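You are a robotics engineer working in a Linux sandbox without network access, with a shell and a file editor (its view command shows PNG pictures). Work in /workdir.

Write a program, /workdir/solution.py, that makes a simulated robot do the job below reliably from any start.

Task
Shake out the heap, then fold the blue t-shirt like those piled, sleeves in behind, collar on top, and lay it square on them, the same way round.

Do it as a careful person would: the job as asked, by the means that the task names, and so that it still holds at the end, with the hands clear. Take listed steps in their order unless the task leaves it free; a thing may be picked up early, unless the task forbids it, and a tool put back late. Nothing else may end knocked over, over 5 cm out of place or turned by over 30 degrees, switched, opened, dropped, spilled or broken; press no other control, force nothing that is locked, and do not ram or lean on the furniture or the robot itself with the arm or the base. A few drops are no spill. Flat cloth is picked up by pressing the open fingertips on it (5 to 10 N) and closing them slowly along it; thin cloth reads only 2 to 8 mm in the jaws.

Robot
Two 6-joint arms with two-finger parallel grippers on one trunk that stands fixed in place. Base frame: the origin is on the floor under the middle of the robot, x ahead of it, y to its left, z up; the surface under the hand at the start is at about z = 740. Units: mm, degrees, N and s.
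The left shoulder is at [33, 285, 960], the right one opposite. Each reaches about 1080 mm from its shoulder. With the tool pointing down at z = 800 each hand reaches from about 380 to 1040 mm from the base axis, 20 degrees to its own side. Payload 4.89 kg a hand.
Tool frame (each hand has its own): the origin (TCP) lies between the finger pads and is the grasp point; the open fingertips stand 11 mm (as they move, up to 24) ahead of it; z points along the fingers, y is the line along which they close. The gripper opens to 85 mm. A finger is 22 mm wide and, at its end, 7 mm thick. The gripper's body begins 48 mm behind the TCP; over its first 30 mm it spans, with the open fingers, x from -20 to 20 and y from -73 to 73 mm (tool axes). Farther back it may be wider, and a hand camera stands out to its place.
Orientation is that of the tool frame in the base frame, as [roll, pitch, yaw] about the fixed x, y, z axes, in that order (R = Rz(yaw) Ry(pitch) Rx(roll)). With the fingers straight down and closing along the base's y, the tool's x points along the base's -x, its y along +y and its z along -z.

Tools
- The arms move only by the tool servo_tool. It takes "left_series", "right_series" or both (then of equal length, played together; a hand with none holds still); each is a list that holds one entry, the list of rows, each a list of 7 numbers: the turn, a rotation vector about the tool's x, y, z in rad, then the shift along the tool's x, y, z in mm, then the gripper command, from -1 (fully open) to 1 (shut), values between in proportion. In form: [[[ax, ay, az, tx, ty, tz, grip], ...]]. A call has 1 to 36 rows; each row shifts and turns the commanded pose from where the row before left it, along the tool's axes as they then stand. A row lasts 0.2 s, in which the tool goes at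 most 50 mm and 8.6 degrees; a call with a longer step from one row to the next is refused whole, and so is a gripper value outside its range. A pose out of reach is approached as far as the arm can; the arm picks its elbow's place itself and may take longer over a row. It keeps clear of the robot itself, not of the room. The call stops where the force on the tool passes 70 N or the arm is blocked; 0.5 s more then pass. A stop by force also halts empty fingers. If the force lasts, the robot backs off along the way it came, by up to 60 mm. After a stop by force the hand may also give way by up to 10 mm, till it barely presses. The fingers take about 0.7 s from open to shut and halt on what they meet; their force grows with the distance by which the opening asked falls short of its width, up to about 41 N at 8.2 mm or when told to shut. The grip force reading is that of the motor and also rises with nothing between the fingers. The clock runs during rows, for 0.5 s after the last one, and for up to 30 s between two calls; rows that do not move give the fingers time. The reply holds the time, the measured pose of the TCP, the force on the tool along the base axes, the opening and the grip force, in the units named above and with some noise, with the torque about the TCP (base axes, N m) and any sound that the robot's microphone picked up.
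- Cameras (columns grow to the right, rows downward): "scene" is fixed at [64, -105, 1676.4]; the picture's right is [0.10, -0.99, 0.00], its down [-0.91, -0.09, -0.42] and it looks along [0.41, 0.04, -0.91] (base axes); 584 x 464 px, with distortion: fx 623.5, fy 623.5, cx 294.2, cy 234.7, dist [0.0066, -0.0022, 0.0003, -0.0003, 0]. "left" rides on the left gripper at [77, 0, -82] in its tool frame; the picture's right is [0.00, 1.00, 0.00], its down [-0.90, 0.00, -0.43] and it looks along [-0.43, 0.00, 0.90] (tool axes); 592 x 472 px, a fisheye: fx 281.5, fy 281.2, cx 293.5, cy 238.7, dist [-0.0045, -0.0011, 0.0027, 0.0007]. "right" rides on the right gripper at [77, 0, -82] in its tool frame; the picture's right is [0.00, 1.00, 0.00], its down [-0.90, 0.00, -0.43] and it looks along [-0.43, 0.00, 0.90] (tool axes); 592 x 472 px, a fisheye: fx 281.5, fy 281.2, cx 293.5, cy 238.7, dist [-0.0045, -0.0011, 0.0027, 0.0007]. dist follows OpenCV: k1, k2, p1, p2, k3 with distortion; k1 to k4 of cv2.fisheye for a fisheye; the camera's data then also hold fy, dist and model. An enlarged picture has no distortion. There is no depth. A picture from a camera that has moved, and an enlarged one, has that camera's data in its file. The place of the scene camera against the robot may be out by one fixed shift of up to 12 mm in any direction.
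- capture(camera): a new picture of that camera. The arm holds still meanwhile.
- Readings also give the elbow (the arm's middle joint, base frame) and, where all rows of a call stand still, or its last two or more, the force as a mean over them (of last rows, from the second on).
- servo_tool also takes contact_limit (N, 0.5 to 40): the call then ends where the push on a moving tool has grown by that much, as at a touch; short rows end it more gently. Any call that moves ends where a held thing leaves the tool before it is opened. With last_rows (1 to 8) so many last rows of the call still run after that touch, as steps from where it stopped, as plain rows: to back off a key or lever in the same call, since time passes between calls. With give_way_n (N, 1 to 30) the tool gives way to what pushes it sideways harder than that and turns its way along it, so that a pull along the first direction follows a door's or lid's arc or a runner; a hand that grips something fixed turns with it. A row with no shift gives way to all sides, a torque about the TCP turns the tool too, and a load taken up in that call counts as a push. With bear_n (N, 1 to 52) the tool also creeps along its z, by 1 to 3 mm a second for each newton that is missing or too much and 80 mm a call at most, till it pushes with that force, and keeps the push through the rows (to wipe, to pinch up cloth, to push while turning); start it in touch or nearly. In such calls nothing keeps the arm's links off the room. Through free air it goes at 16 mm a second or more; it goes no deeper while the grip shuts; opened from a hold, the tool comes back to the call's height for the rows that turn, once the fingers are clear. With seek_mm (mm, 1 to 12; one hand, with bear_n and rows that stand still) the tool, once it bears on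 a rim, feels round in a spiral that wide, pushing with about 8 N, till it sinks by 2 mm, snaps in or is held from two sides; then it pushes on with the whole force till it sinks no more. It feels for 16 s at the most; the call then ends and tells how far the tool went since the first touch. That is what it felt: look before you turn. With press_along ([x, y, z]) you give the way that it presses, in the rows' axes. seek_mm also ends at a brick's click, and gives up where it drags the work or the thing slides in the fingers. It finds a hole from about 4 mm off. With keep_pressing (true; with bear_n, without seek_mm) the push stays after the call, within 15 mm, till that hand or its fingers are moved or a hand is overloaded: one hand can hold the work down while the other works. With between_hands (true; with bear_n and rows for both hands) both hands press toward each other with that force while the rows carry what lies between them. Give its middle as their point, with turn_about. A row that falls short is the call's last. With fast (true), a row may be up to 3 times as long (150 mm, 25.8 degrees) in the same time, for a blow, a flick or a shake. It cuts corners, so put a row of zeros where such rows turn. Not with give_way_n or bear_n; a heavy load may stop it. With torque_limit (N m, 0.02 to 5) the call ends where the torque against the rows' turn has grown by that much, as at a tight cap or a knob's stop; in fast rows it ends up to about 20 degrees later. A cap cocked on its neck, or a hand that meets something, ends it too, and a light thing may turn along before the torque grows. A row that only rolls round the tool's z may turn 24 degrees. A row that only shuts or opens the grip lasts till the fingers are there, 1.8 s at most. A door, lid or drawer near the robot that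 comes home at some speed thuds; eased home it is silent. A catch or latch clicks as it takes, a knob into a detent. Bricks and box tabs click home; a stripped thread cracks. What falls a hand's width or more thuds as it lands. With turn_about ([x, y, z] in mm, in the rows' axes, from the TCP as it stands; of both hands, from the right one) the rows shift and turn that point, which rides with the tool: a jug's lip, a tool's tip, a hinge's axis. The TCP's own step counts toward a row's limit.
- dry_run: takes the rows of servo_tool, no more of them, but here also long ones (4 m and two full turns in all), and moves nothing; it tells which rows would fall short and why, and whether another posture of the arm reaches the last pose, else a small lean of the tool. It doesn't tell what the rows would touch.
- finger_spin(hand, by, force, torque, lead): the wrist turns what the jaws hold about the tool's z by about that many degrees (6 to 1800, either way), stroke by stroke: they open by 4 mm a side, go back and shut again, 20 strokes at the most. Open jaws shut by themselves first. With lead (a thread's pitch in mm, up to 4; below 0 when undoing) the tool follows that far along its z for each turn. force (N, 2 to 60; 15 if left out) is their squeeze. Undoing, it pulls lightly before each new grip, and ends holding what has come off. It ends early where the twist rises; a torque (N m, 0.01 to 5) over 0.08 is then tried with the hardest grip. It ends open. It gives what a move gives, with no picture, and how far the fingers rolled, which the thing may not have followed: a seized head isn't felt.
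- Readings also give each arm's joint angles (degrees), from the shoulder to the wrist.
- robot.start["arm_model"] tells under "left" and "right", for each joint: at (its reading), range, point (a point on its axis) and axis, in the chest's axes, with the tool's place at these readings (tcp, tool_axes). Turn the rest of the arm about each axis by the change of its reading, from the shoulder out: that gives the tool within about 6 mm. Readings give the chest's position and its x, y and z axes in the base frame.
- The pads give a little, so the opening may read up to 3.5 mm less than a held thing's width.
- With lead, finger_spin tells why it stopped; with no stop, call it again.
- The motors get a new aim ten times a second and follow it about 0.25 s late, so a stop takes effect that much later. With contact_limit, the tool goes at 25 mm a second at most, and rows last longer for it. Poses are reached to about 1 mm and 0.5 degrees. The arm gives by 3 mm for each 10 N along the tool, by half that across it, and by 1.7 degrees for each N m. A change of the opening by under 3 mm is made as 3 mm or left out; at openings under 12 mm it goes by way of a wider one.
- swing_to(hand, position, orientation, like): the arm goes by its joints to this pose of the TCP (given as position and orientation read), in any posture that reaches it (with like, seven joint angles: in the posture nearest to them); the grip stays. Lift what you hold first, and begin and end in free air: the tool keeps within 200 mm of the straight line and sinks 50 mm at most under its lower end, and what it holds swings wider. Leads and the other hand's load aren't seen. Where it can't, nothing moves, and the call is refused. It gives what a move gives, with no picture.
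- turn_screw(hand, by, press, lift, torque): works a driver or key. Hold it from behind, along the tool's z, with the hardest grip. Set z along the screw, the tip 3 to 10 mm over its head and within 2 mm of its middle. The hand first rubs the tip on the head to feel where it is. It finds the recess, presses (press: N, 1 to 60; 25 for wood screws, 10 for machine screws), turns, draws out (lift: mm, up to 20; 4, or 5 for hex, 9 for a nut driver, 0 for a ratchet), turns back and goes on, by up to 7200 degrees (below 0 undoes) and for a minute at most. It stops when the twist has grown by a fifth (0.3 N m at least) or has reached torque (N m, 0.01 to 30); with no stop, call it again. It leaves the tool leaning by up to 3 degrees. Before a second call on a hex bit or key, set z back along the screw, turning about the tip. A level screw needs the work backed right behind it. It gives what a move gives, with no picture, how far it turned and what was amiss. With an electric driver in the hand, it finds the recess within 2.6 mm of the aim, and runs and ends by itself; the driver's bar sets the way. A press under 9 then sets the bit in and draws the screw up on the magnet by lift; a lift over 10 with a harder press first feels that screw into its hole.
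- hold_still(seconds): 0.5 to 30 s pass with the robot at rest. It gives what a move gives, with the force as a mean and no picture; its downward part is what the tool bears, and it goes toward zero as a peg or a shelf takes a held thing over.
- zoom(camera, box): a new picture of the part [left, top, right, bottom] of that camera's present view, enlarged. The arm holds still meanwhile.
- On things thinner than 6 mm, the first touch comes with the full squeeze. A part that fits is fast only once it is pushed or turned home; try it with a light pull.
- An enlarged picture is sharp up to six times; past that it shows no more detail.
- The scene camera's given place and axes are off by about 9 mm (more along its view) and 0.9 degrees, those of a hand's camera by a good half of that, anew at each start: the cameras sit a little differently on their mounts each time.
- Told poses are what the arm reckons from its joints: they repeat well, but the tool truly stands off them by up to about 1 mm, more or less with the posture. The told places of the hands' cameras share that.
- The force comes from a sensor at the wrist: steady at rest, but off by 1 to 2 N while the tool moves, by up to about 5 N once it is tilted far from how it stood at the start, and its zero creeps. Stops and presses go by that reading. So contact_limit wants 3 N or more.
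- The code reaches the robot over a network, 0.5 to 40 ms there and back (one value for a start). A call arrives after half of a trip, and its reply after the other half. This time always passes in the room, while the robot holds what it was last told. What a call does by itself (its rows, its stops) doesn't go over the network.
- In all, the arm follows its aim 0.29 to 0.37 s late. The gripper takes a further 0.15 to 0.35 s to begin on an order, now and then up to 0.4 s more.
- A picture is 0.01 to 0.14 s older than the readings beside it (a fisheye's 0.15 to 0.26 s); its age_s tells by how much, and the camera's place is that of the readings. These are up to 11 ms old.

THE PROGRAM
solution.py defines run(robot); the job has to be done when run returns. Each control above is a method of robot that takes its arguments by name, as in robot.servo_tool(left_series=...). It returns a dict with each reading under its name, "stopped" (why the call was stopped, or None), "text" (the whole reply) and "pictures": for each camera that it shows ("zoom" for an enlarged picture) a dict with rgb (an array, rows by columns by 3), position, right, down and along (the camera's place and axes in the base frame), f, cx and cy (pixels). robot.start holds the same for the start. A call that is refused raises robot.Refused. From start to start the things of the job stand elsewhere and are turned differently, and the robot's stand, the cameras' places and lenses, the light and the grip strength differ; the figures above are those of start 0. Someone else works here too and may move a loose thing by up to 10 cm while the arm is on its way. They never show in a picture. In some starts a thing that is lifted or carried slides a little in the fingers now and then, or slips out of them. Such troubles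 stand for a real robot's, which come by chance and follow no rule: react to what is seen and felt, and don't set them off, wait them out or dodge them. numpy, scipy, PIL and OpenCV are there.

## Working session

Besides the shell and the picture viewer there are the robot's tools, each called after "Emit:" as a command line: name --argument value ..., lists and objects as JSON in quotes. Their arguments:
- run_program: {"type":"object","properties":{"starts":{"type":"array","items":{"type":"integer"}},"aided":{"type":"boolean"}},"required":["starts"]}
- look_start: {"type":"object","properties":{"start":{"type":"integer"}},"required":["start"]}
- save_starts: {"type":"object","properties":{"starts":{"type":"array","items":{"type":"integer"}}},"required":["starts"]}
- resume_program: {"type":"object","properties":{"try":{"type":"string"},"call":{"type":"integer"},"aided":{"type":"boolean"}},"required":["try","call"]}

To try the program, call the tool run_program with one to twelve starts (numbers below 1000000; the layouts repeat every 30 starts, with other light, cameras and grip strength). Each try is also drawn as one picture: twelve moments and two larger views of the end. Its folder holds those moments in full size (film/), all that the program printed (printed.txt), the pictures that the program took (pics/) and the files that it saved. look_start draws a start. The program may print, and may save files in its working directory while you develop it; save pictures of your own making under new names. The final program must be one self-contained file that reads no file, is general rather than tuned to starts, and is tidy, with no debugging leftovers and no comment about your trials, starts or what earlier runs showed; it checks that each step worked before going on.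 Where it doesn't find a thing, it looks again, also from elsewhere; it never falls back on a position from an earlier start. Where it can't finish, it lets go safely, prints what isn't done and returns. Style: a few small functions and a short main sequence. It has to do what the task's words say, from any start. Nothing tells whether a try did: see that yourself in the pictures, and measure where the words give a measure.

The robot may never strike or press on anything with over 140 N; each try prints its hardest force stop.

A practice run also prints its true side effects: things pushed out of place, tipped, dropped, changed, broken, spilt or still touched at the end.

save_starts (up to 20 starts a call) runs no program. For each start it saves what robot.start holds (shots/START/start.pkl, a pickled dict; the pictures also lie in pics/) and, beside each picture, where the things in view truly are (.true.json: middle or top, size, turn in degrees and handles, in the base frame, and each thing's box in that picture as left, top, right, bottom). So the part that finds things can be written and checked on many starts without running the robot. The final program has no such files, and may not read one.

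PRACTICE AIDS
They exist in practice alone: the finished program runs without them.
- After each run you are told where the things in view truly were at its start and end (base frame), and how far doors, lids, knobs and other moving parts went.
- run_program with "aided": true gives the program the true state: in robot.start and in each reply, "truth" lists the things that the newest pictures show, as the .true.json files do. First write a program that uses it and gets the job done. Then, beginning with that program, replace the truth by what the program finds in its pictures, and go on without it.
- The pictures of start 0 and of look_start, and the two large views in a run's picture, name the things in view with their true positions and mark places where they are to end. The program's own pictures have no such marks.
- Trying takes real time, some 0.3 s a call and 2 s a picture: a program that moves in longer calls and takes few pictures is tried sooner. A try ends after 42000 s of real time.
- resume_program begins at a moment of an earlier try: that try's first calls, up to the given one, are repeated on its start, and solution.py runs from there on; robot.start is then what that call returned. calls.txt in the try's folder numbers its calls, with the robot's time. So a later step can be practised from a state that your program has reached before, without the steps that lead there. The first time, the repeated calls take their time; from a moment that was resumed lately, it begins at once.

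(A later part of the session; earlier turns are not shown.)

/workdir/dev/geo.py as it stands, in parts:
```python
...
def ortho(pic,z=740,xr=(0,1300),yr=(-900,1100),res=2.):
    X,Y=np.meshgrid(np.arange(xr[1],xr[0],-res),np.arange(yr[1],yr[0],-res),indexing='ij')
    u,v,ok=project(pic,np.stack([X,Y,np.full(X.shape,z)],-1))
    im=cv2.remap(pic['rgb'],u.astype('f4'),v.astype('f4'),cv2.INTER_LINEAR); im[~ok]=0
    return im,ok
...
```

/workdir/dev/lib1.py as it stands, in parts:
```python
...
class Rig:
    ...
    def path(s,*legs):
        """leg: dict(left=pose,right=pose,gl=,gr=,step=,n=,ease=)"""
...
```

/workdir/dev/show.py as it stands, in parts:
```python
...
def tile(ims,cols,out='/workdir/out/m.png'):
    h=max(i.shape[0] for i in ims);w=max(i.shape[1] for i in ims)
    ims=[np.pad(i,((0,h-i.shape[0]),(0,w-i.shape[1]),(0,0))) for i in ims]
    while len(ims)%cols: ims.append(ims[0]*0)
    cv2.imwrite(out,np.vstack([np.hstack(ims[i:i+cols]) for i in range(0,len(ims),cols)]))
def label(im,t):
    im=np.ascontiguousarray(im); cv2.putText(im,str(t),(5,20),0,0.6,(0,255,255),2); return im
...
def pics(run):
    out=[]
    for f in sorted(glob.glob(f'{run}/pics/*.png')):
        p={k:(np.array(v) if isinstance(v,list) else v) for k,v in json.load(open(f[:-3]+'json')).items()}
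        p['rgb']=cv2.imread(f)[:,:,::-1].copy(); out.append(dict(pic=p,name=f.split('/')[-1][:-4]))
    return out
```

```bash
cd /workdir; cat dev/e2.py; cat dev/lib1.py | head -150; cat dev/e5.py; cat dev/m3.py; cat dev/v.py dev/tv.py
```

```text
def layout(g):
    c=g.truth['centre']
    k=min(LAY,key=lambda k:np.hypot(k[0]-c[0],k[1]-c[1])); return LAY[k]
def corners(g): return np.array(g.truth['own_corners'])
def survey(g,tag,hands=HANDS):
    for h in hands: g.cap(h,tag)
    g.cap('scene',tag)
def air_grab(g,h,idx,tag,dz=22,lean=65):
    g.cap(h,tag+'1'); g.cap('scene',tag+'1')
    c=corners(g); idx=int(np.argmin(c[:,2])) if idx is None else idx
    hd=plane(h,c[idx])
    g.go({h:H(h,c[idx,:2]-90*unit(hd),c[idx,2]+dz+10,lean=lean),'ease':.5},tag='near')
    g.cap(h,tag+'2'); c=corners(g)
    return idx,H(h,c[idx,:2]+5*unit(hd),c[idx,2]+dz,lean=lean)
def run(robot):
    g=Rig(robot); L,R=HANDS
    s,near,px,py,pa=layout(g)
    V={3:'hem',13:'hem',8:'hem',20:'hem',9:'diag',19:'diag',29:'diag',5:'diag',23:'drag',25:'drag',21:'drag',27:'drag'}.get(s,'hem')
    print('start',s,V)
    yp=py+190  # left edge of the pile
    c=np.array(g.truth['centre'])
    st=np.array([650,min(yp+280,190)])
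    hr,hl=plane('right',st),plane('left',st)
    viewl=H(L,st-150*unit(hl),930,lean=55)
    g.go(dict(right=H(R,c,1000),left=H(L,[520,450],1100)),dict(right=H(R,c,910)),tag='over')
    g.go(dict(right=H(R,c,835),step=45),dict(gr=1.),
         dict(right=H(R,(st+c[:2])/2,1200,lean=25),left=H(L,[520,400],1000,lean=25)),dict(right=H(R,st,1460,lean=65),left=viewl,ease=.3),tag='lift')
    ia,ga=air_grab(g,'left',None,'hangP')
    d=unit(90)
    top=H(L,st,1740,lean=95,roll=-165)
    g.go(dict(left=ga,step=45),dict(gl=1.),
         dict(left=H(L,st+190*d,1330,lean=65,roll=-80),right=H(R,st-190*d,1330,lean=30),ease=.5),
         dict(left=H(L,st+170*d,1420,lean=70,roll=-100),right=H(R,st-210*d,1230,lean=10),gr=-1.,n=3),
         dict(left=H(L,st+150*d,1480,lean=75,roll=-120),right=H(R,st-230*d,1200,lean=10),n=2),
         dict(left=top,right=H(R,st-260*unit(hr),1230 if V!='diag' else 950,lean=65),ease=.5),tag='swap')
    g.cap('right','hangA0')
    lo=top.copy(); lo[2]-=110
    g.go(dict(left=lo,n=1),dict(left=top,n=1),dict(left=lo,n=1),dict(left=top,n=1),dict(left=top+[0,0,.5,0,0,0],n=3),tag='shake')
    if V=='drag':
        g.cap('right','hangA1'); g.cap('scene','hangA1')
        a=np.array([near+170,yp+120]); b=np.array([near+450,yp+680])
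        g.go(dict(left=H(L,a,1560,lean=60,roll=-165),right=H(R,[520,yp-150],1200,0),ease=.5),
             dict(left=H(L,a+.2*(b-a),1380,lean=35,roll=-150)),
             dict(left=H(L,b,800,roll=-90),right=H(R,[near+330,yp+100],1130,30)),tag='drag')
        survey(g,'dragged')
        g.cap(R,'dragged',[130,20,460,300])
        return
    if V=='hem':
        ib,gb=air_grab(g,'right',1-ia,'hangA',dz=12)
    else:
        ib,gb=air_grab(g,'right',None,'hangA')
    D=top[2]-gb[2]-15; print('span',D)
    yc=max(yp+400,yp+20+D/2) if V=='diag' else yp+390
    def both(x,z,D=D):
        l,r=np.array([x,yc+D/2]),np.array([x,yc-D/2])
        return dict(left=H(L,l,z,90,lean=np.interp(z,[900,1500],[0,45])),right=H(R,r,z,-90,lean=np.interp(z,[900,1500],[0,45])))
    Z=1500 if V=='hem' else 1330
    x0=600
    g.go(dict(right=gb,step=45),dict(gr=1.),dict(**both(x0,Z,D-60),ease=.5),dict(**both(x0,Z),n=2),tag='spread')
    survey(g,'spread')
    g.go(dict(**both(x0+40,Z-100),n=1),dict(**both(x0,Z),n=1),dict(**both(x0+40,Z-100),n=1),dict(**both(x0,Z),n=1),dict(**both(x0,Z+1),n=2),tag='shake')
    survey(g,'shaken')
    hang=700 if V=='hem' else 520
    xe=min(near+hang-30,60+np.sqrt(985**2-(yc-D/2+420)**2))
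    xs=max(xe-hang+40,400)
    g.go(dict(**both(xs,740+hang-10),ease=.3),dict(**both((xs+xe)/2,740+hang/2+20)),dict(**both(xe-60,840)),dict(**both(xe,772),step=40),
         dict(gl=-.3,gr=-.3),dict(**both(xe,850),gl=-1.,gr=-1.),dict(left=H(L,[near+380,yc+200],1130,0),right=H(R,[near+330,yc-260],1130,0)),tag='lay')
    survey(g,'laid')
    for h in HANDS: g.cap(h,'laid',[130,20,460,300])
import numpy as np, cv2, time, pickle, os
from scipy.spatial.transform import Rotation as Rot
np.set_printoptions(precision=1,suppress=True,linewidth=200)
TABLE=740.
HANDS=('left','right')
BASE={'left':np.array([60.,420]),'right':np.array([60.,-420])}
SIDE={'left':1,'right':-1}
def tool(heading,lean,roll):
    return Rot.from_euler('ZYZ',[heading,180-lean,roll],degrees=True)
def plane(h,p):
    d=np.asarray(p[:2],float)-BASE[h]
    return np.degrees(np.arctan2(d[1],d[0])+SIDE[h]*np.arcsin(min(1,134/np.hypot(*d))))
def unit(a):
    return np.array([np.cos(np.radians(a)),np.sin(np.radians(a))])
def P(xy,z,heading,lean=0.,roll=0.):
    return np.array([xy[0],xy[1],z,heading,lean,roll],float)
def stretch(h,p,lean):
    """distance shoulder - wrist for a tool that leans within the arm's plane"""
    r=np.sqrt(max(1,np.sum((np.asarray(p[:2])-BASE[h])**2)-134**2)); a=np.radians(lean)
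    return np.hypot(r-242*np.sin(a)-100*np.cos(a),p[2]-960+242*np.cos(a)-100*np.sin(a))
def H(h,xy,z,yaw=None,lean=0.,roll=None):
    p=np.array([xy[0],xy[1],z],float); hd=plane(h,p)
    ls=np.arange(lean,131.); d=stretch(h,p,ls)
    ok=np.nonzero(d<=max(785,d.min()+8))[0]
    return P(p,z,hd,ls[ok[0]],hd-yaw if yaw is not None else roll or 0.)
def log(*a,**k):
    with open('log.txt','a') as f: print(*a,file=f)
class Rig:
    def __init__(s,robot):
        s.robot=robot; s.r=robot.start; s.n=0
        s.grip={h:(-1. if s.r[h+'_grip_width']>15 else 1.) for h in HANDS}
        s.cmd={h:np.r_[s.pos(h),0,0,0] for h in HANDS}
        s.truth=None; s.note(s.r)
    def note(s,r):
        for t in r.get('truth',[]) or []:
            if 'works' in t['name']: s.truth=t
    def pos(s,h): return np.array(s.r[h+'_position'],float)
    def rot(s,h): return Rot.from_euler('xyz',s.r[h+'_orientation'],degrees=True)
    def rows(s,h,poses):
        p,R=s.pos(h),s.rot(h); out=[]; last=s.cmd[h]
        for i,(q,g) in enumerate(poses):
            Q=tool(*q[3:])
            if np.array_equal(q,last): out.append([0]*6+[g]); continue
            out.append([*(R.inv()*Q).as_rotvec(),*R.inv().apply(q[:3]-p),g]); p,R,last=q[:3],Q,q
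        return [[float(v) for v in r] for r in out]
    def path(s,*legs):
        """leg: dict(left=pose,right=pose,gl=,gr=,step=,n=,ease=)"""
        cur=dict(s.cmd); gr=dict(s.grip); seq={h:[] for h in HANDS}
        for leg in legs:
            tg={h:np.array(leg.get(h,cur[h]),float) for h in HANDS}
            d=max(max(np.linalg.norm((tg[h]-cur[h])[:3])/leg.get('step',70.),np.abs((tg[h]-cur[h])[3:]).sum()/leg.get('turn',20.)) for h in HANDS)
            ease=leg.get('ease',0.)
            n=leg.get('n',max(1,int(np.ceil(d*(1+ease*.5)))))
            for k in range(1,n+1):
                t=k/n; t=(1-ease)*t+ease*t*t*(3-2*t)
                for h in HANDS:
                    G=leg.get('g'+h[0],gr[h])
                    seq[h].append((tg[h] if k==n else cur[h]+(tg[h]-cur[h])*t,gr[h]+(G-gr[h])*k/n if leg.get('ramp') else G))
            cur=tg; gr={h:seq[h][-1][1] for h in HANDS}
        return seq
    def go(s,*legs,tag='',**kw):
        seq=s.path(*legs)
        used=[h for h in HANDS if any(h in l or 'g'+h[0] in l for l in legs)]
        if not any(k in kw for k in('bear_n','contact_limit')): kw['fast']=True
        return s.play({h:seq[h] for h in used},tag,**kw)
    def play(s,seq,tag='',**kw):
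        N=len(next(iter(seq.values())))
        for i in range(0,N,36):
            t=time.time(); t0=s.r['time']
            s.r=s.robot.servo_tool(**{h+'_series':[s.rows(h,q[i:i+36])] for h,q in seq.items()},**kw)
            s.n+=1
            for h in seq: s.cmd[h],s.grip[h]=seq[h][i:i+36][-1]
            log(f'#{s.n} {tag} rows {min(36,N-i)} t={s.r["time"]:.1f} (+{s.r["time"]-t0:.1f}) real {time.time()-t:.0f}',*[f'| {h[0]} {s.pos(h)} err{np.linalg.norm(s.pos(h)-s.cmd[h][:3]):.0f}/{np.degrees((s.rot(h).inv()*tool(*s.cmd[h][3:])).magnitude()):.0f} F{s.r[h+"_force"]} w{s.r[h+"_grip_width"]} gf{s.r[h+"_grasp_force"]}' for h in seq],s.r['stopped'] or '',flush=True)
            if s.r['stopped']: log(s.r['text']); break
        return s.r
    def cap(s,c,tag='',box=None):
        r=s.robot.capture(camera=c) if box is None else s.robot.zoom(camera=c,box=[int(b) for b in box])
        s.n+=1; s.note(r); pic=r['pictures'][c if box is None else 'zoom']
        if type(s.robot).__name__!='Mock':
            pickle.dump(dict(pic=pic,truth=s.truth,cmd=dict(s.cmd),cam=c,r={k:v for k,v in r.items() if k!='pictures'}),open(f'c{s.n:03d}_{tag}_{c}{"" if box is None else "Z"}.pkl','wb'))
            if s.truth: log(f'#{s.n} cap {c} {tag}',np.array(s.truth['own_corners']).astype(int).tolist(),s.truth['neck'],s.truth['lies_open'],flush=True)
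        return pic
def run(robot):
    arms = Arms(Logged(robot))
    bench = Bench(survey(arms)); note(bench.near, bench.far, bench.left, bench.pile.centre, bench.pile.angle)
    arms.go(look_poses(bench))
    shirt = look(arms, bench); fl = [f for f in tell(shirt) if f.square() and f.score > .6]
    if fl:
        fold_sides(arms, bench, fl[0], bench.pile.width + 3)
        shirt = look(arms, bench); snap(arms, 'C2', ['scene'])
    strip = Strip(shirt); tell_strip(strip)
    if strip.width(360) > 340 or strip.bulge > 60: return
    lay_on_pile(arms, bench, strip)
    snap(arms, 'end', HANDS)
# kinematic check of the handling steps on every layout, with made-up cloth
import sys,os,glob; sys.path[:0]=['/workdir','/workdir/dev']; os.chdir('/tmp')
import solution as S, numpy as np, types
from mock import Mock
from show import pics
def bench(s):
    D=[d['pic'] for d in pics(glob.glob(f'/workdir/runs/00[789]_start{s}')[0]) if d['name'][:3]!='000'][:2]
    return S.Bench(D)
def caps_left(m,b):
    w=max(max(a[1],c[1])+r for a,c,r in m.caps('left')[:5])+15
    f=max(max(a[0],c[0])+r for h in S.HANDS for a,c,r in m.caps(h))
    return w-b.left,f-b.far
if __name__=='__main__':
  for s in map(int,sys.argv[1:]):
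    b=bench(s); m=Mock(s); m.bench=b; a=S.Arms(S.Logged(m)); print('==',s,b.near,b.far,b.left,round(b.pile.left))
    S.survey(a); a.go(S.look_poses(b)); pl=b.pile.left
    xr=min(b.far-65,S.farthest('right',pl,1000))
    for way in(1,-1):
        S.pinch(a,{'left':((xr,b.left-90),S.easy_yaw('left',(xr,b.left-90),-90)),'right':((max(xr-470,b.near+25),b.left-470),37)})
        S.spread(a,b,way,660); 
        x=(xr-290 if way>0 else max(b.near+20,xr-560,360)+290)
        F=types.SimpleNamespace(out=np.array([-way,0]),shoulder=lambda o:np.array([x,pl+50]),hem=lambda o:np.array([x-way*65,min(pl+670,b.left-90)]))
        S.fold_sides(a,b,F,284)
    near=max(min(S.farthest('right',pl+380,865),S.farthest('left',pl+380,860)-284,b.far-374),b.near+30)
    st=types.SimpleNamespace(length=690,up=np.array([0,-1.]),width=lambda d:270,place=lambda o,d:np.array([near+140+o,pl+25+d]))
    S.lay_on_pile(a,b,st)
import sys; sys.path.insert(0,'/workdir/dev')
from show import *
run=sys.argv[1]; ims=[]
for a in sys.argv[3:]:
    d=pickle.load(open(glob.glob(f'/workdir/runs/{run}/c{int(a):03d}_*.pkl')[0],'rb'))
    ims.append(label(raw(d,flip='scene' not in glob.glob(f'/workdir/runs/{run}/c{int(a):03d}_*.pkl')[0]),a))
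tile(ims,int(sys.argv[2]))
# top view from hand pictures with a 50 mm grid:  tv.py run cols x0,x1,y0,y1,z n1+n2 ...
import sys; sys.path.insert(0,'/workdir/dev')
from show import *
def topview(run,ns,xr,yr,z,res=1.25):
    acc=0;W=0
    for n in ns:
        d=pickle.load(open(glob.glob(f'/workdir/runs/{run}/c{int(n):03d}_*.pkl')[0],'rb'))
        im,ok=ortho(d['pic'],z,xr,yr,res)
        X=xr[1]-np.arange(im.shape[0])*res; Y=yr[1]-np.arange(im.shape[1])*res; p=d['pic']['position']
        w=ok*(((X[:,None]-p[0])**2+(Y[None]-p[1])**2+(p[2]-z)**2)/500**2)**-12*np.where(im.max(2)<45,1e-6,1)+1e-30
        acc=acc+im[:,:,::-1]*w[...,None];W=W+w
        if d.get('truth'): T=d
    im=np.ascontiguousarray((acc/W[...,None]).astype('u1'))
    fn=lambda p:((yr[1]-p[1])/res,(xr[1]-p[0])/res)
    for x in range(-(-xr[0]//100)*100,xr[1],100):
        cv2.putText(im,str(x),(0,int((xr[1]-x)/res)),0,.35,(255,255,255),1)
        for y in range(-(-yr[0]//100)*100,yr[1],100):
            u,v=fn((x,y)); cv2.drawMarker(im,(int(u),int(v)),(255,255,255),0,5); cv2.putText(im,str(y),(int(u)-10,im.shape[0]-3),0,.35,(255,255,255),1)
    return label(marks(im,T,fn) if 'T' in dir() else im,ns[-1])
if __name__=='__main__':
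    b=list(map(int,sys.argv[3].split(',')))
    tile([topview(sys.argv[1],a.split('+'),b[:2],b[2:4],b[4]) for a in sys.argv[4:]],int(sys.argv[2]))
```

View /workdir/start0/pics/000_scene.png

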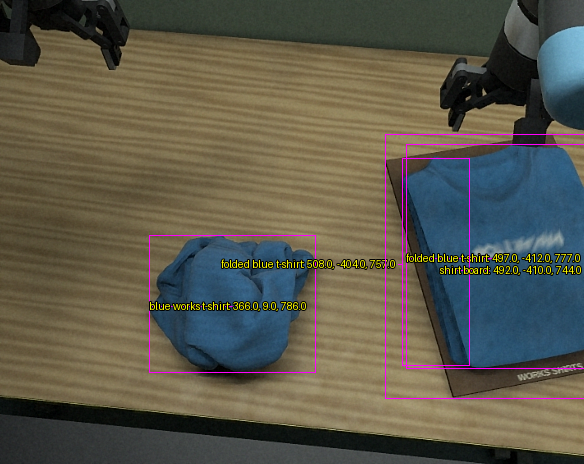

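```bash
cd /workdir; ls runs/006_start5 runs/006_start5/pics runs/006_start5/film; cat runs/006_start5/printed.txt | cut -c1-260; cat dev/show.py; cat dev/mont2.py
```

```text
runs/006_start5:
calls.txt
film
film.png
pics
printed.txt
solution.py

runs/006_start5/film:
00_0s.png
01_9s.png
02_9s.png
03_17s.png
04_20s.png
05_27s.png
06_27s.png
07_27s.png
08_30s.png
09_37s.png
10_37s.png
11_37s.png

runs/006_start5/pics:
000_left.json
000_left.png
000_right.json
000_right.png
000_scene.json
000_scene.png
004_left.json
004_left.png
005_scene.json
005_scene.png
007_left.json
007_left.png
010_right.json
010_right.png
012_right.json
012_right.png
013_scene.json
013_scene.png
015_right.json
015_right.png
018_left.json
018_left.png
019_right.json
019_right.png
020_scene.json
020_scene.png
022_left.json
022_left.png
023_right.json
023_right.png
024_scene.json
024_scene.png
027_left.json
027_left.png
028_right.json
028_right.png
029_scene.json
029_scene.png
030_zoom.json
030_zoom.png
031_zoom.json
031_zoom.png
start 5 diag
#1 over rows 6 t=1.8 (+1.8) real 5 | l [ 519.2  449.6 1099.5] err1/0 F[-0.1, 0.9, 0.1] w85.3 gf0.1 | r [661.9  38.2 910.1] err0/0 F[0.3, 0.4, 0.2] w85.3 gf0.0 
#2 lift rows 14 t=8.6 (+6.8) real 604 | l [502.7 184.  930.6] err1/0 F[-3.2, -0.2, 1.4] w85.3 gf0.1 | r [ 649.3  152.1 1460.1] err1/0 F[0.3, 3.0, -2.9] w8.5 gf23.6 
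#5 near rows 2 t=9.6 (+1.0) real 86 | l [591.6 198.5 892.9] err1/1 F[-3.9, 0.1, 2.0] w85.3 gf0.1 
#7 swap rows 24 t=17.3 (+7.7) real 674 | l [ 649.2  150.6 1739.7] err1/0 F[-5.4, 1.0, 1.0] w2.4 gf23.8 | r [437.2   2.3 950. ] err1/0 F[0.5, 2.7, -0.2] w85.3 gf0.1 
#9 shake rows 7 t=19.5 (+2.2) real 139 | l [ 649.8  151.1 1740.9] err0/0 F[-5.4, 0.2, 0.8] w2.4 gf24.2 
#12 near rows 4 t=20.9 (+1.4) real 91 | r [ 576.    35.9 1094.9] err1/0 F[0.3, 3.2, -1.1] w85.3 gf0.0 
span 641.0
#14 spread rows 19 t=26.9 (+6.0) real 323 | l [ 602.1  591.6 1329.6] err2/0 F[-0.5, -0.9, -1.1] w2.4 gf23.9 | r [ 599.6  -49.7 1329. ] err1/0 F[0.4, 2.8, -1.1] w1.7 gf23.5 
#18 shake rows 6 t=29.6 (+2.7) real 104 | l [ 599.4  591.2 1331.2] err1/0 F[-1.5, 0.0, -0.1] w2.4 gf23.7 | r [ 600.7  -49.5 1330.5] err1/0 F[0.3, 2.1, -1.0] w1.7 gf23.8 
#22 lay rows 24 t=36.9 (+7.3) real 248 | l [ 771.1  471.9 1129.6] err1/0 F[-0.6, 0.0, 0.1] w85.3 gf0.2 | r [ 720.    11.1 1130.4] err0/0 F[0.7, -0.3, -0.3] w85.3 gf0.1 
import pickle,glob,sys,cv2,numpy as np
sys.path.insert(0,'/workdir/dev')
from geo import *
def load(pat):
    return [pickle.load(open(f,'rb')) for f in sorted(glob.glob(pat))]
def tile(ims,cols,out='/workdir/out/m.png'):
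    h=max(i.shape[0] for i in ims);w=max(i.shape[1] for i in ims)
    ims=[np.pad(i,((0,h-i.shape[0]),(0,w-i.shape[1]),(0,0))) for i in ims]
    while len(ims)%cols: ims.append(ims[0]*0)
    cv2.imwrite(out,np.vstack([np.hstack(ims[i:i+cols]) for i in range(0,len(ims),cols)]))
def label(im,t):
    im=np.ascontiguousarray(im); cv2.putText(im,str(t),(5,20),0,0.6,(0,255,255),2); return im
def marks(im,d,fn):
    if d.get('truth'):
        for i,p in enumerate(d['truth']['own_corners']+[d['truth']['neck']]):
            u,v=fn(np.array(p)); cv2.circle(im,(int(u),int(v)),4,(0,0,255),1); cv2.putText(im,'ABCDN'[i],(int(u)+4,int(v)),0,.45,(0,0,255),1)
    return im
def top(d,res=2.,xr=(200,1100),yr=(-250,750),z=745):
    im,ok=ortho(d['pic'],z,xr,yr,res); im=im[:,:,::-1].copy()
    return marks(im,d,lambda p:((yr[1]-p[1])/res,(xr[1]-p[0])/res))
def raw(d,flip=True):
    im=d['pic']['rgb'][:,:,::-1]; h,w=im.shape[:2]
    if flip: im=im[::-1,::-1]
    def fn(p):
        u,v,_=project(d['pic'],p); return (w-1-u,h-1-v) if flip else (u,v)
    return marks(im.copy(),d,fn)
import json
def pics(run):
    out=[]
    for f in sorted(glob.glob(f'{run}/pics/*.png')):
        p={k:(np.array(v) if isinstance(v,list) else v) for k,v in json.load(open(f[:-3]+'json')).items()}
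        p['rgb']=cv2.imread(f)[:,:,::-1].copy(); out.append(dict(pic=p,name=f.split('/')[-1][:-4]))
    return out
import pickle,cv2,numpy as np,sys
sys.path.insert(0,'dev')
from geo import *
ims=[]
for s in range(30):
    d=pickle.load(open(f'shots/{s}/start.pkl','rb'))
    o=None
    for c in ('right','left','scene'):
        p=d['pictures'][c]
        im,ok=ortho(p,res=5.)
        if c!='scene':
            X,Y=np.meshgrid(np.arange(1300,0,-5.),np.arange(1100,-900,-5.),indexing='ij')
            u,v,_=project(p,np.stack([X,Y,np.full(X.shape,740)],-1))
            if c=='left': ok&=(Y>-50)
        else: ok&=(o.sum(2)==0)
        if o is None:o=im
        else:o[ok]=im[ok]
    o=np.ascontiguousarray(o[:,:,::-1])
    for y in (420,-420):
        cv2.circle(o,(int((1100-y)/5),int((1300-60)/5)),int(915/5),(0,0,255),1)
    cv2.putText(o,str(s),(5,20),0,0.7,(0,255,255),2)
    ims.append(o)
cv2.imwrite('out/m.png',np.vstack([np.hstack(ims[i*5:i*5+5]) for i in range(6)]))
```

```bash
cd /workdir; cat > /tmp/a.py <<'E'
import sys; sys.path.insert(0,'/workdir/dev')
from show import *
ims=[]
for s in [3,13,8,20,9,19,29,5,23,25,21,27]:
    P=pics(f'runs/006_start{s}')
    L=[p for p in P if 'left' in p['name']][-1]; R=[p for p in P if 'right' in p['name']][-1]
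    acc=0;W=0; xr=(200,1250); yr=(-250,850); res=3.
    for d in (L,R):
        im,ok=ortho(d['pic'],745,xr,yr,res)
        X=xr[1]-np.arange(im.shape[0])*res; Y=yr[1]-np.arange(im.shape[1])*res; p=d['pic']['position']
        w=ok*(((X[:,None]-p[0])**2+(Y[None]-p[1])**2+(p[2]-745)**2)/500**2)**-12*np.where(im.max(2)<45,1e-6,1)+1e-30
        acc=acc+im[:,:,::-1]*w[...,None];W=W+w
    ims.append(label((acc/W[...,None]).astype('u1'),s))
tile(ims,4)
E
python3 /tmp/a.py
```

```text
(no output)
```

View /workdir/out/m.png

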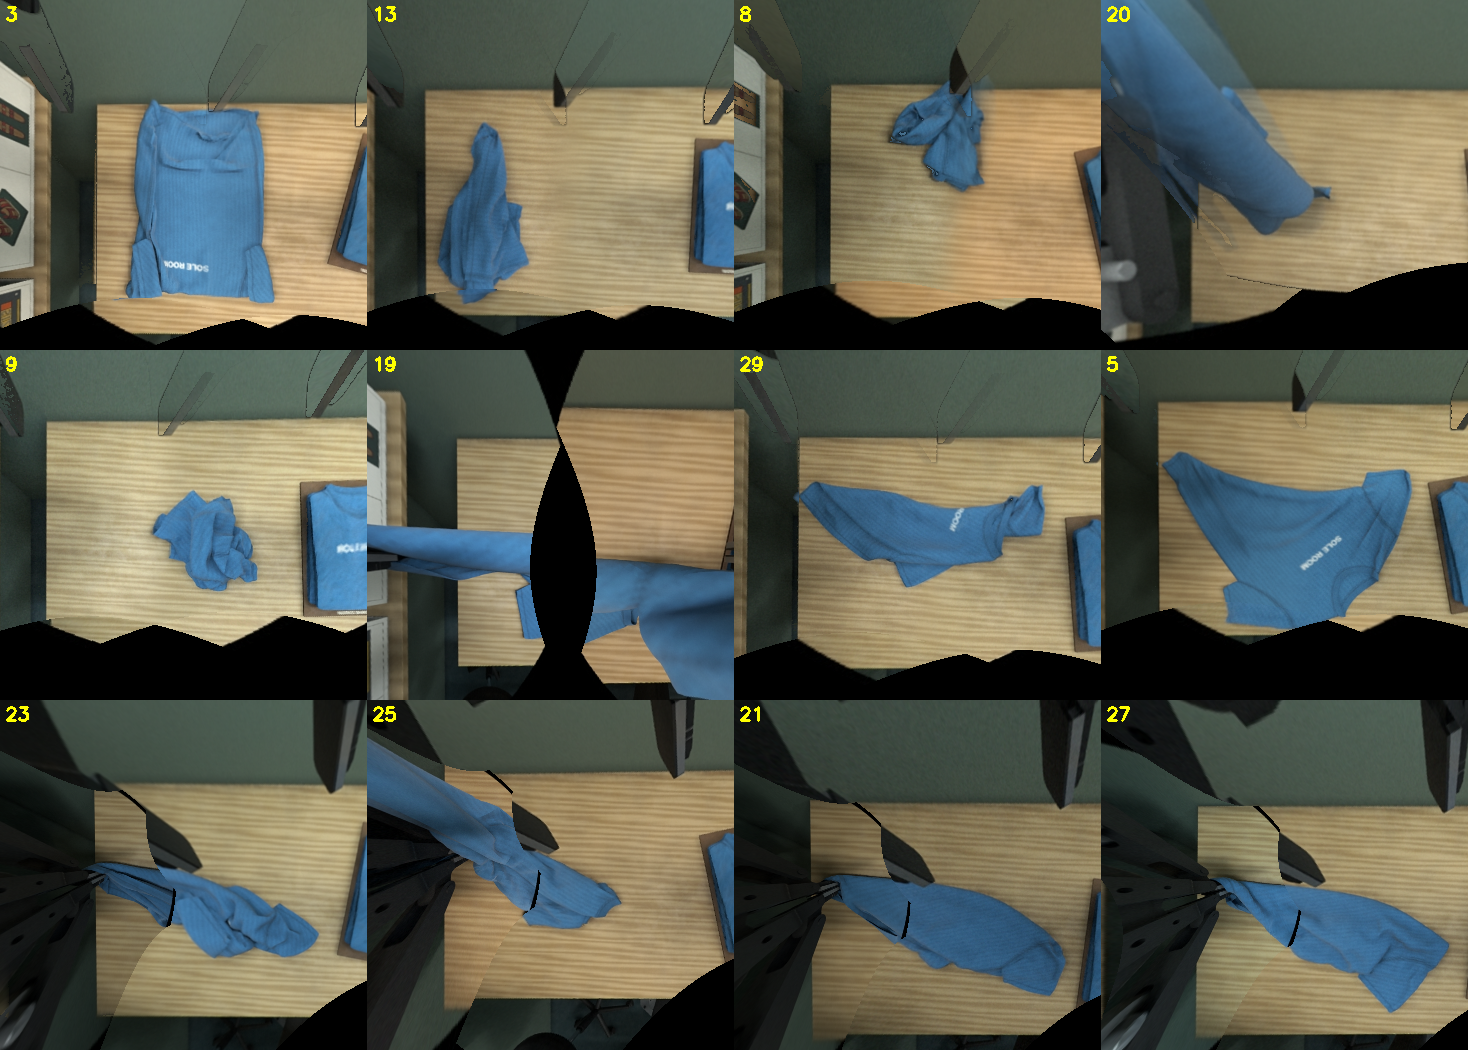

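```bash
cd /workdir; for r in 013 014; do cut -c1-200 runs/${r}_start5/log.txt; ls runs/${r}_start5; done
```

```text
#1 rows 5 t=73.1 (+1.6) real 3 |l [ 540  261 1224] F[0.5 0.5 0.2] w84.7 |r [ 539 -260 1222] F[ 0.5  0.8 -0.2] w85.3 
#2 cap left
#3 cap right [[865, 466, 742], [423, 570, 751], [559, 45, 751], [922, -55, 751]] [549.0, -131.0, 742.0] 0.83
390.0 1098.0 668.0 [ 671.8 -324.5] 9.53
#4 rows 5 t=75.2 (+2.1) real 3 |l [ 706  458 1103] F[ 0.  -0.4  0.4] w85.3 |r [ 704   13 1102] F[ 0.8 -0.4  0.6] w85.3 
#5 cap left
#6 cap right [[865, 466, 742], [423, 570, 751], [559, 45, 751], [922, -55, 751]] [549.0, -131.0, 742.0] 0.83
flank 1 score 0.95 share 0.93 [ 545.  -144.7] 260.1 corner 1.0 True letters 2668.0
flank -1 score 0.58 share 0.74 [ 553.2 -151. ] 256.68 corner 1.0 True letters 2668.0
fold [ 693.5 -113.7] [786.1 463.5] 1
#7 rows 6 t=77.4 (+2.2) real 9 |l [786 463 767] F[ 0.  -0.4  1.4] w50.0 |r [ 693 -113  766] F[0.  0.1 1.1] w50.3 
#8 rows 7 bear t=91.0 (+13.6) real 332 |l [786 463 767] F[-2.2 -1.   8. ] w4.4 |r [ 694 -114  766] F[0.8 1.7 8. ] w3.7 
#9 rows 34 t=98.5 (+7.5) real 275 |l [717 536 777] F[-0.5 -0.5  0.9] w4.4 |r [737 -64 775] F[-0.2  0.   0.8] w3.7 
#10 rows 6 t=101.5 (+3.0) real 83 |l [ 702  457 1104] F[-0.5 -0.2  0.7] w84.7 |r [ 705   12 1103] F[-0.1  0.3  0.1] w85.3 
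#11 cap left
#12 cap right [[662, 557, 742], [595, 551, 742], [661, 17, 741], [543, -2, 745]] [619.0, -107.0, 742.0] 0.48
snap C2
#13 cap scene
strip [ 599.  -126.9] -89.94 len 676.98 w 254.61 252.04 249.55 bulge 24.87 11.91 letters 2712.0 off -1.83
#14 rows 7 t=103.7 (+2.2) real 20 |l [668 227 769] F[0.5 0.3 0.9] w50.0 |r [528 226 770] F[0.  0.2 1. ] w50.0 
#15 rows 7 bear t=112.3 (+8.6) real 311 |l [668 227 769] F[-1.4  0.6  8. ] w7.1 |r [530 227 769] F[-0.4  1.5  8.4] w6.1 
#16 rows 6 t=114.1 (+1.8) real 60 |l [ 670  227 1117] F[ 0.1  0.  -0.1] w6.5 |r [ 529  225 1118] F[ 0.8  0.2 -1.4] w4.8 
#17 rows 12 t=117.7 (+3.6) real 102 |l [ 821 -218 1153] F[-3.3 -0.7  1.2] w5.1 |r [ 855 -364 1158] F[ 0.6  0.2 -1.1] w4.8 
snap over pile
#18 cap scene
#19 cap left
#20 cap right [[833, -224, 809], [853, -337, 818], [848, -289, 871], [875, -299, 883]] [873.0, -285.0, 817.0] 0.07
#21 rows 13 t=121.0 (+3.3) real 86 |l [ 511 -280  831] F[ 0.  -0.2  1.9] w5.1 |r [ 535 -422  831] F[1.5 0.7 0.8] w4.8 
#22 rows 9 t=124.8 (+3.8) real 44 |l [ 599   90 1145] F[-0.2  0.4  0. ] w85.3 |r [ 663 -326 1143] F[0.3 0.3 0.4] w85.3 
snap end
#23 cap left
#24 cap right [[801, -229, 797], [824, -351, 792], [771, -298, 793], [772, -306, 807]] [831.0, -300.0, 789.0] 0.28
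c002_left.pkl
c003_right.pkl
c005_left.pkl
c006_right.pkl
c011_left.pkl
c012_right.pkl
c013_scene.pkl
c018_scene.pkl
c019_left.pkl
c020_right.pkl
c023_left.pkl
c024_right.pkl
calls.txt
film
film.png
log.txt
pics
printed.txt
solution.py
texts.txt
#1 rows 5 t=74.1 (+2.6) real 6 |l [ 540  261 1224] F[-0.1  0.3  0.4] w84.7 |r [ 540 -260 1223] F[0.1 0.  0. ] w85.3 
#2 cap left
#3 cap right [[865, 466, 742], [423, 570, 751], [559, 45, 751], [922, -55, 751]] [549.0, -131.0, 742.0] 0.83
396.0 1106.0 678.0 [ 678.4 -314.9] 10.83
#4 rows 5 t=76.2 (+2.1) real 5 |l [ 711  467 1104] F[-0.8 -1.1  0.3] w84.7 |r [ 711   24 1103] F[ 0.1  0.3 -0.4] w85.3 
#5 cap left
#6 cap right [[865, 466, 742], [423, 570, 751], [559, 45, 751], [922, -55, 751]] [549.0, -131.0, 742.0] 0.83
flank 1 score 0.94 share 0.93 [ 542.4 -149.2] 260.07 corner 1.0 True letters 2660.0
flank -1 score 0.5 share 0.63 [ 630.1 -172.7] 267.44 corner 1.0 True letters 2276.0
fold [ 690.9 -119.4] [791.4 459.6] 1
#7 rows 6 t=78.7 (+2.5) real 13 |l [792 460 766] F[-0.1 -0.2  0.4] w50.0 |r [ 692 -117  765] F[ 0.5 -0.5  1.1] w50.3 
#8 rows 19 bear t=89.9 (+11.2) real 358 |l [792 460 766] F[-0.3 -0.6  8. ] w6.1 |r [ 692 -119  766] F[1.3 0.1 8. ] w4.1 
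#9 rows 34 t=97.3 (+7.4) real 270 |l [748 575 777] F[-1.  -1.4  0.8] w5.1 |r [748 -60 776] F[-0.3  1.6  0.9] w4.1 
#10 rows 6 t=100.3 (+3.0) real 46 |l [ 711  467 1104] F[-0.1 -0.6  0.7] w85.3 |r [ 712   25 1103] F[0.4 0.1 0.4] w85.3 
#11 cap left
#12 cap right [[704, 586, 742], [580, 574, 742], [679, 53, 741], [567, 45, 748]] [636.0, -87.0, 742.0] 0.55
snap C2
#13 cap scene
strip [ 620.4 -100.6] -91.06 len 683.61 w 273.97 287.54 300.7 bulge 8.46 5.31 letters 2760.0 off 4.06
#14 rows 7 t=102.5 (+2.2) real 11 |l [704 259 770] F[-0.2  0.3  0.8] w50.3 |r [550 265 771] F[0.7 0.5 0.5] w50.3 
#15 rows 19 bear t=112.5 (+10.0) real 366 |l [705 261 769] F[-0.3 -1.1  8.4] w7.5 |r [552 264 769] F[0.9 1.5 8.3] w8.2 
#16 rows 6 t=114.3 (+1.8) real 71 |l [ 704  259 1128] F[-0.3  0.3  0.3] w7.5 |r [ 550  263 1126] F[ 0.6  0.8 -1.7] w7.5 
#17 rows 12 t=117.3 (+3.0) real 109 |l [ 834 -198 1161] F[-3.2 -1.3  0.7] w6.8 |r [ 871 -355 1172] F[ 0.4  0.8 -0.7] w6.8 
snap over pile
#18 cap scene
#19 cap left
#20 cap right [[822, -238, 829], [853, -343, 846], [858, -286, 898], [883, -280, 910]] [848.0, -273.0, 819.0] 0.08
#21 rows 13 t=120.5 (+3.2) real 112 |l [ 519 -268  831] F[-0.4 -0.6  0.8] w6.5 |r [ 547 -420  831] F[0.9 0.4 0.9] w6.8 
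#22 rows 9 t=123.5 (+3.0) real 64 |l [ 600  104 1144] F[-0.3 -0.2  0.8] w85.3 |r [ 670 -314 1143] F[-0.5 -0.5  0.3] w85.3 
snap end
#23 cap left
#24 cap right [[800, -223, 789], [803, -361, 795], [757, -298, 792], [770, -308, 810]] [839.0, -270.0, 790.0] 0.29
c002_left.pkl
c003_right.pkl
c005_left.pkl
c006_right.pkl
c011_left.pkl
c012_right.pkl
c013_scene.pkl
c018_scene.pkl
c019_left.pkl
c020_right.pkl
c023_left.pkl
c024_right.pkl
calls.txt
film
film.png
log.txt
pics
printed.txt
solution.py
texts.txt
```

```bash
cd /workdir; python3 dev/v.py 014_start5 3 11 13 18 19 20 24; ls runs/014_start5/film
```

```text
00_71s.png
01_72s.png
02_79s.png
03_79s.png
04_90s.png
05_97s.png
06_101s.png
07_113s.png
08_117s.png
09_117s.png
10_124s.png
11_124s.png
```

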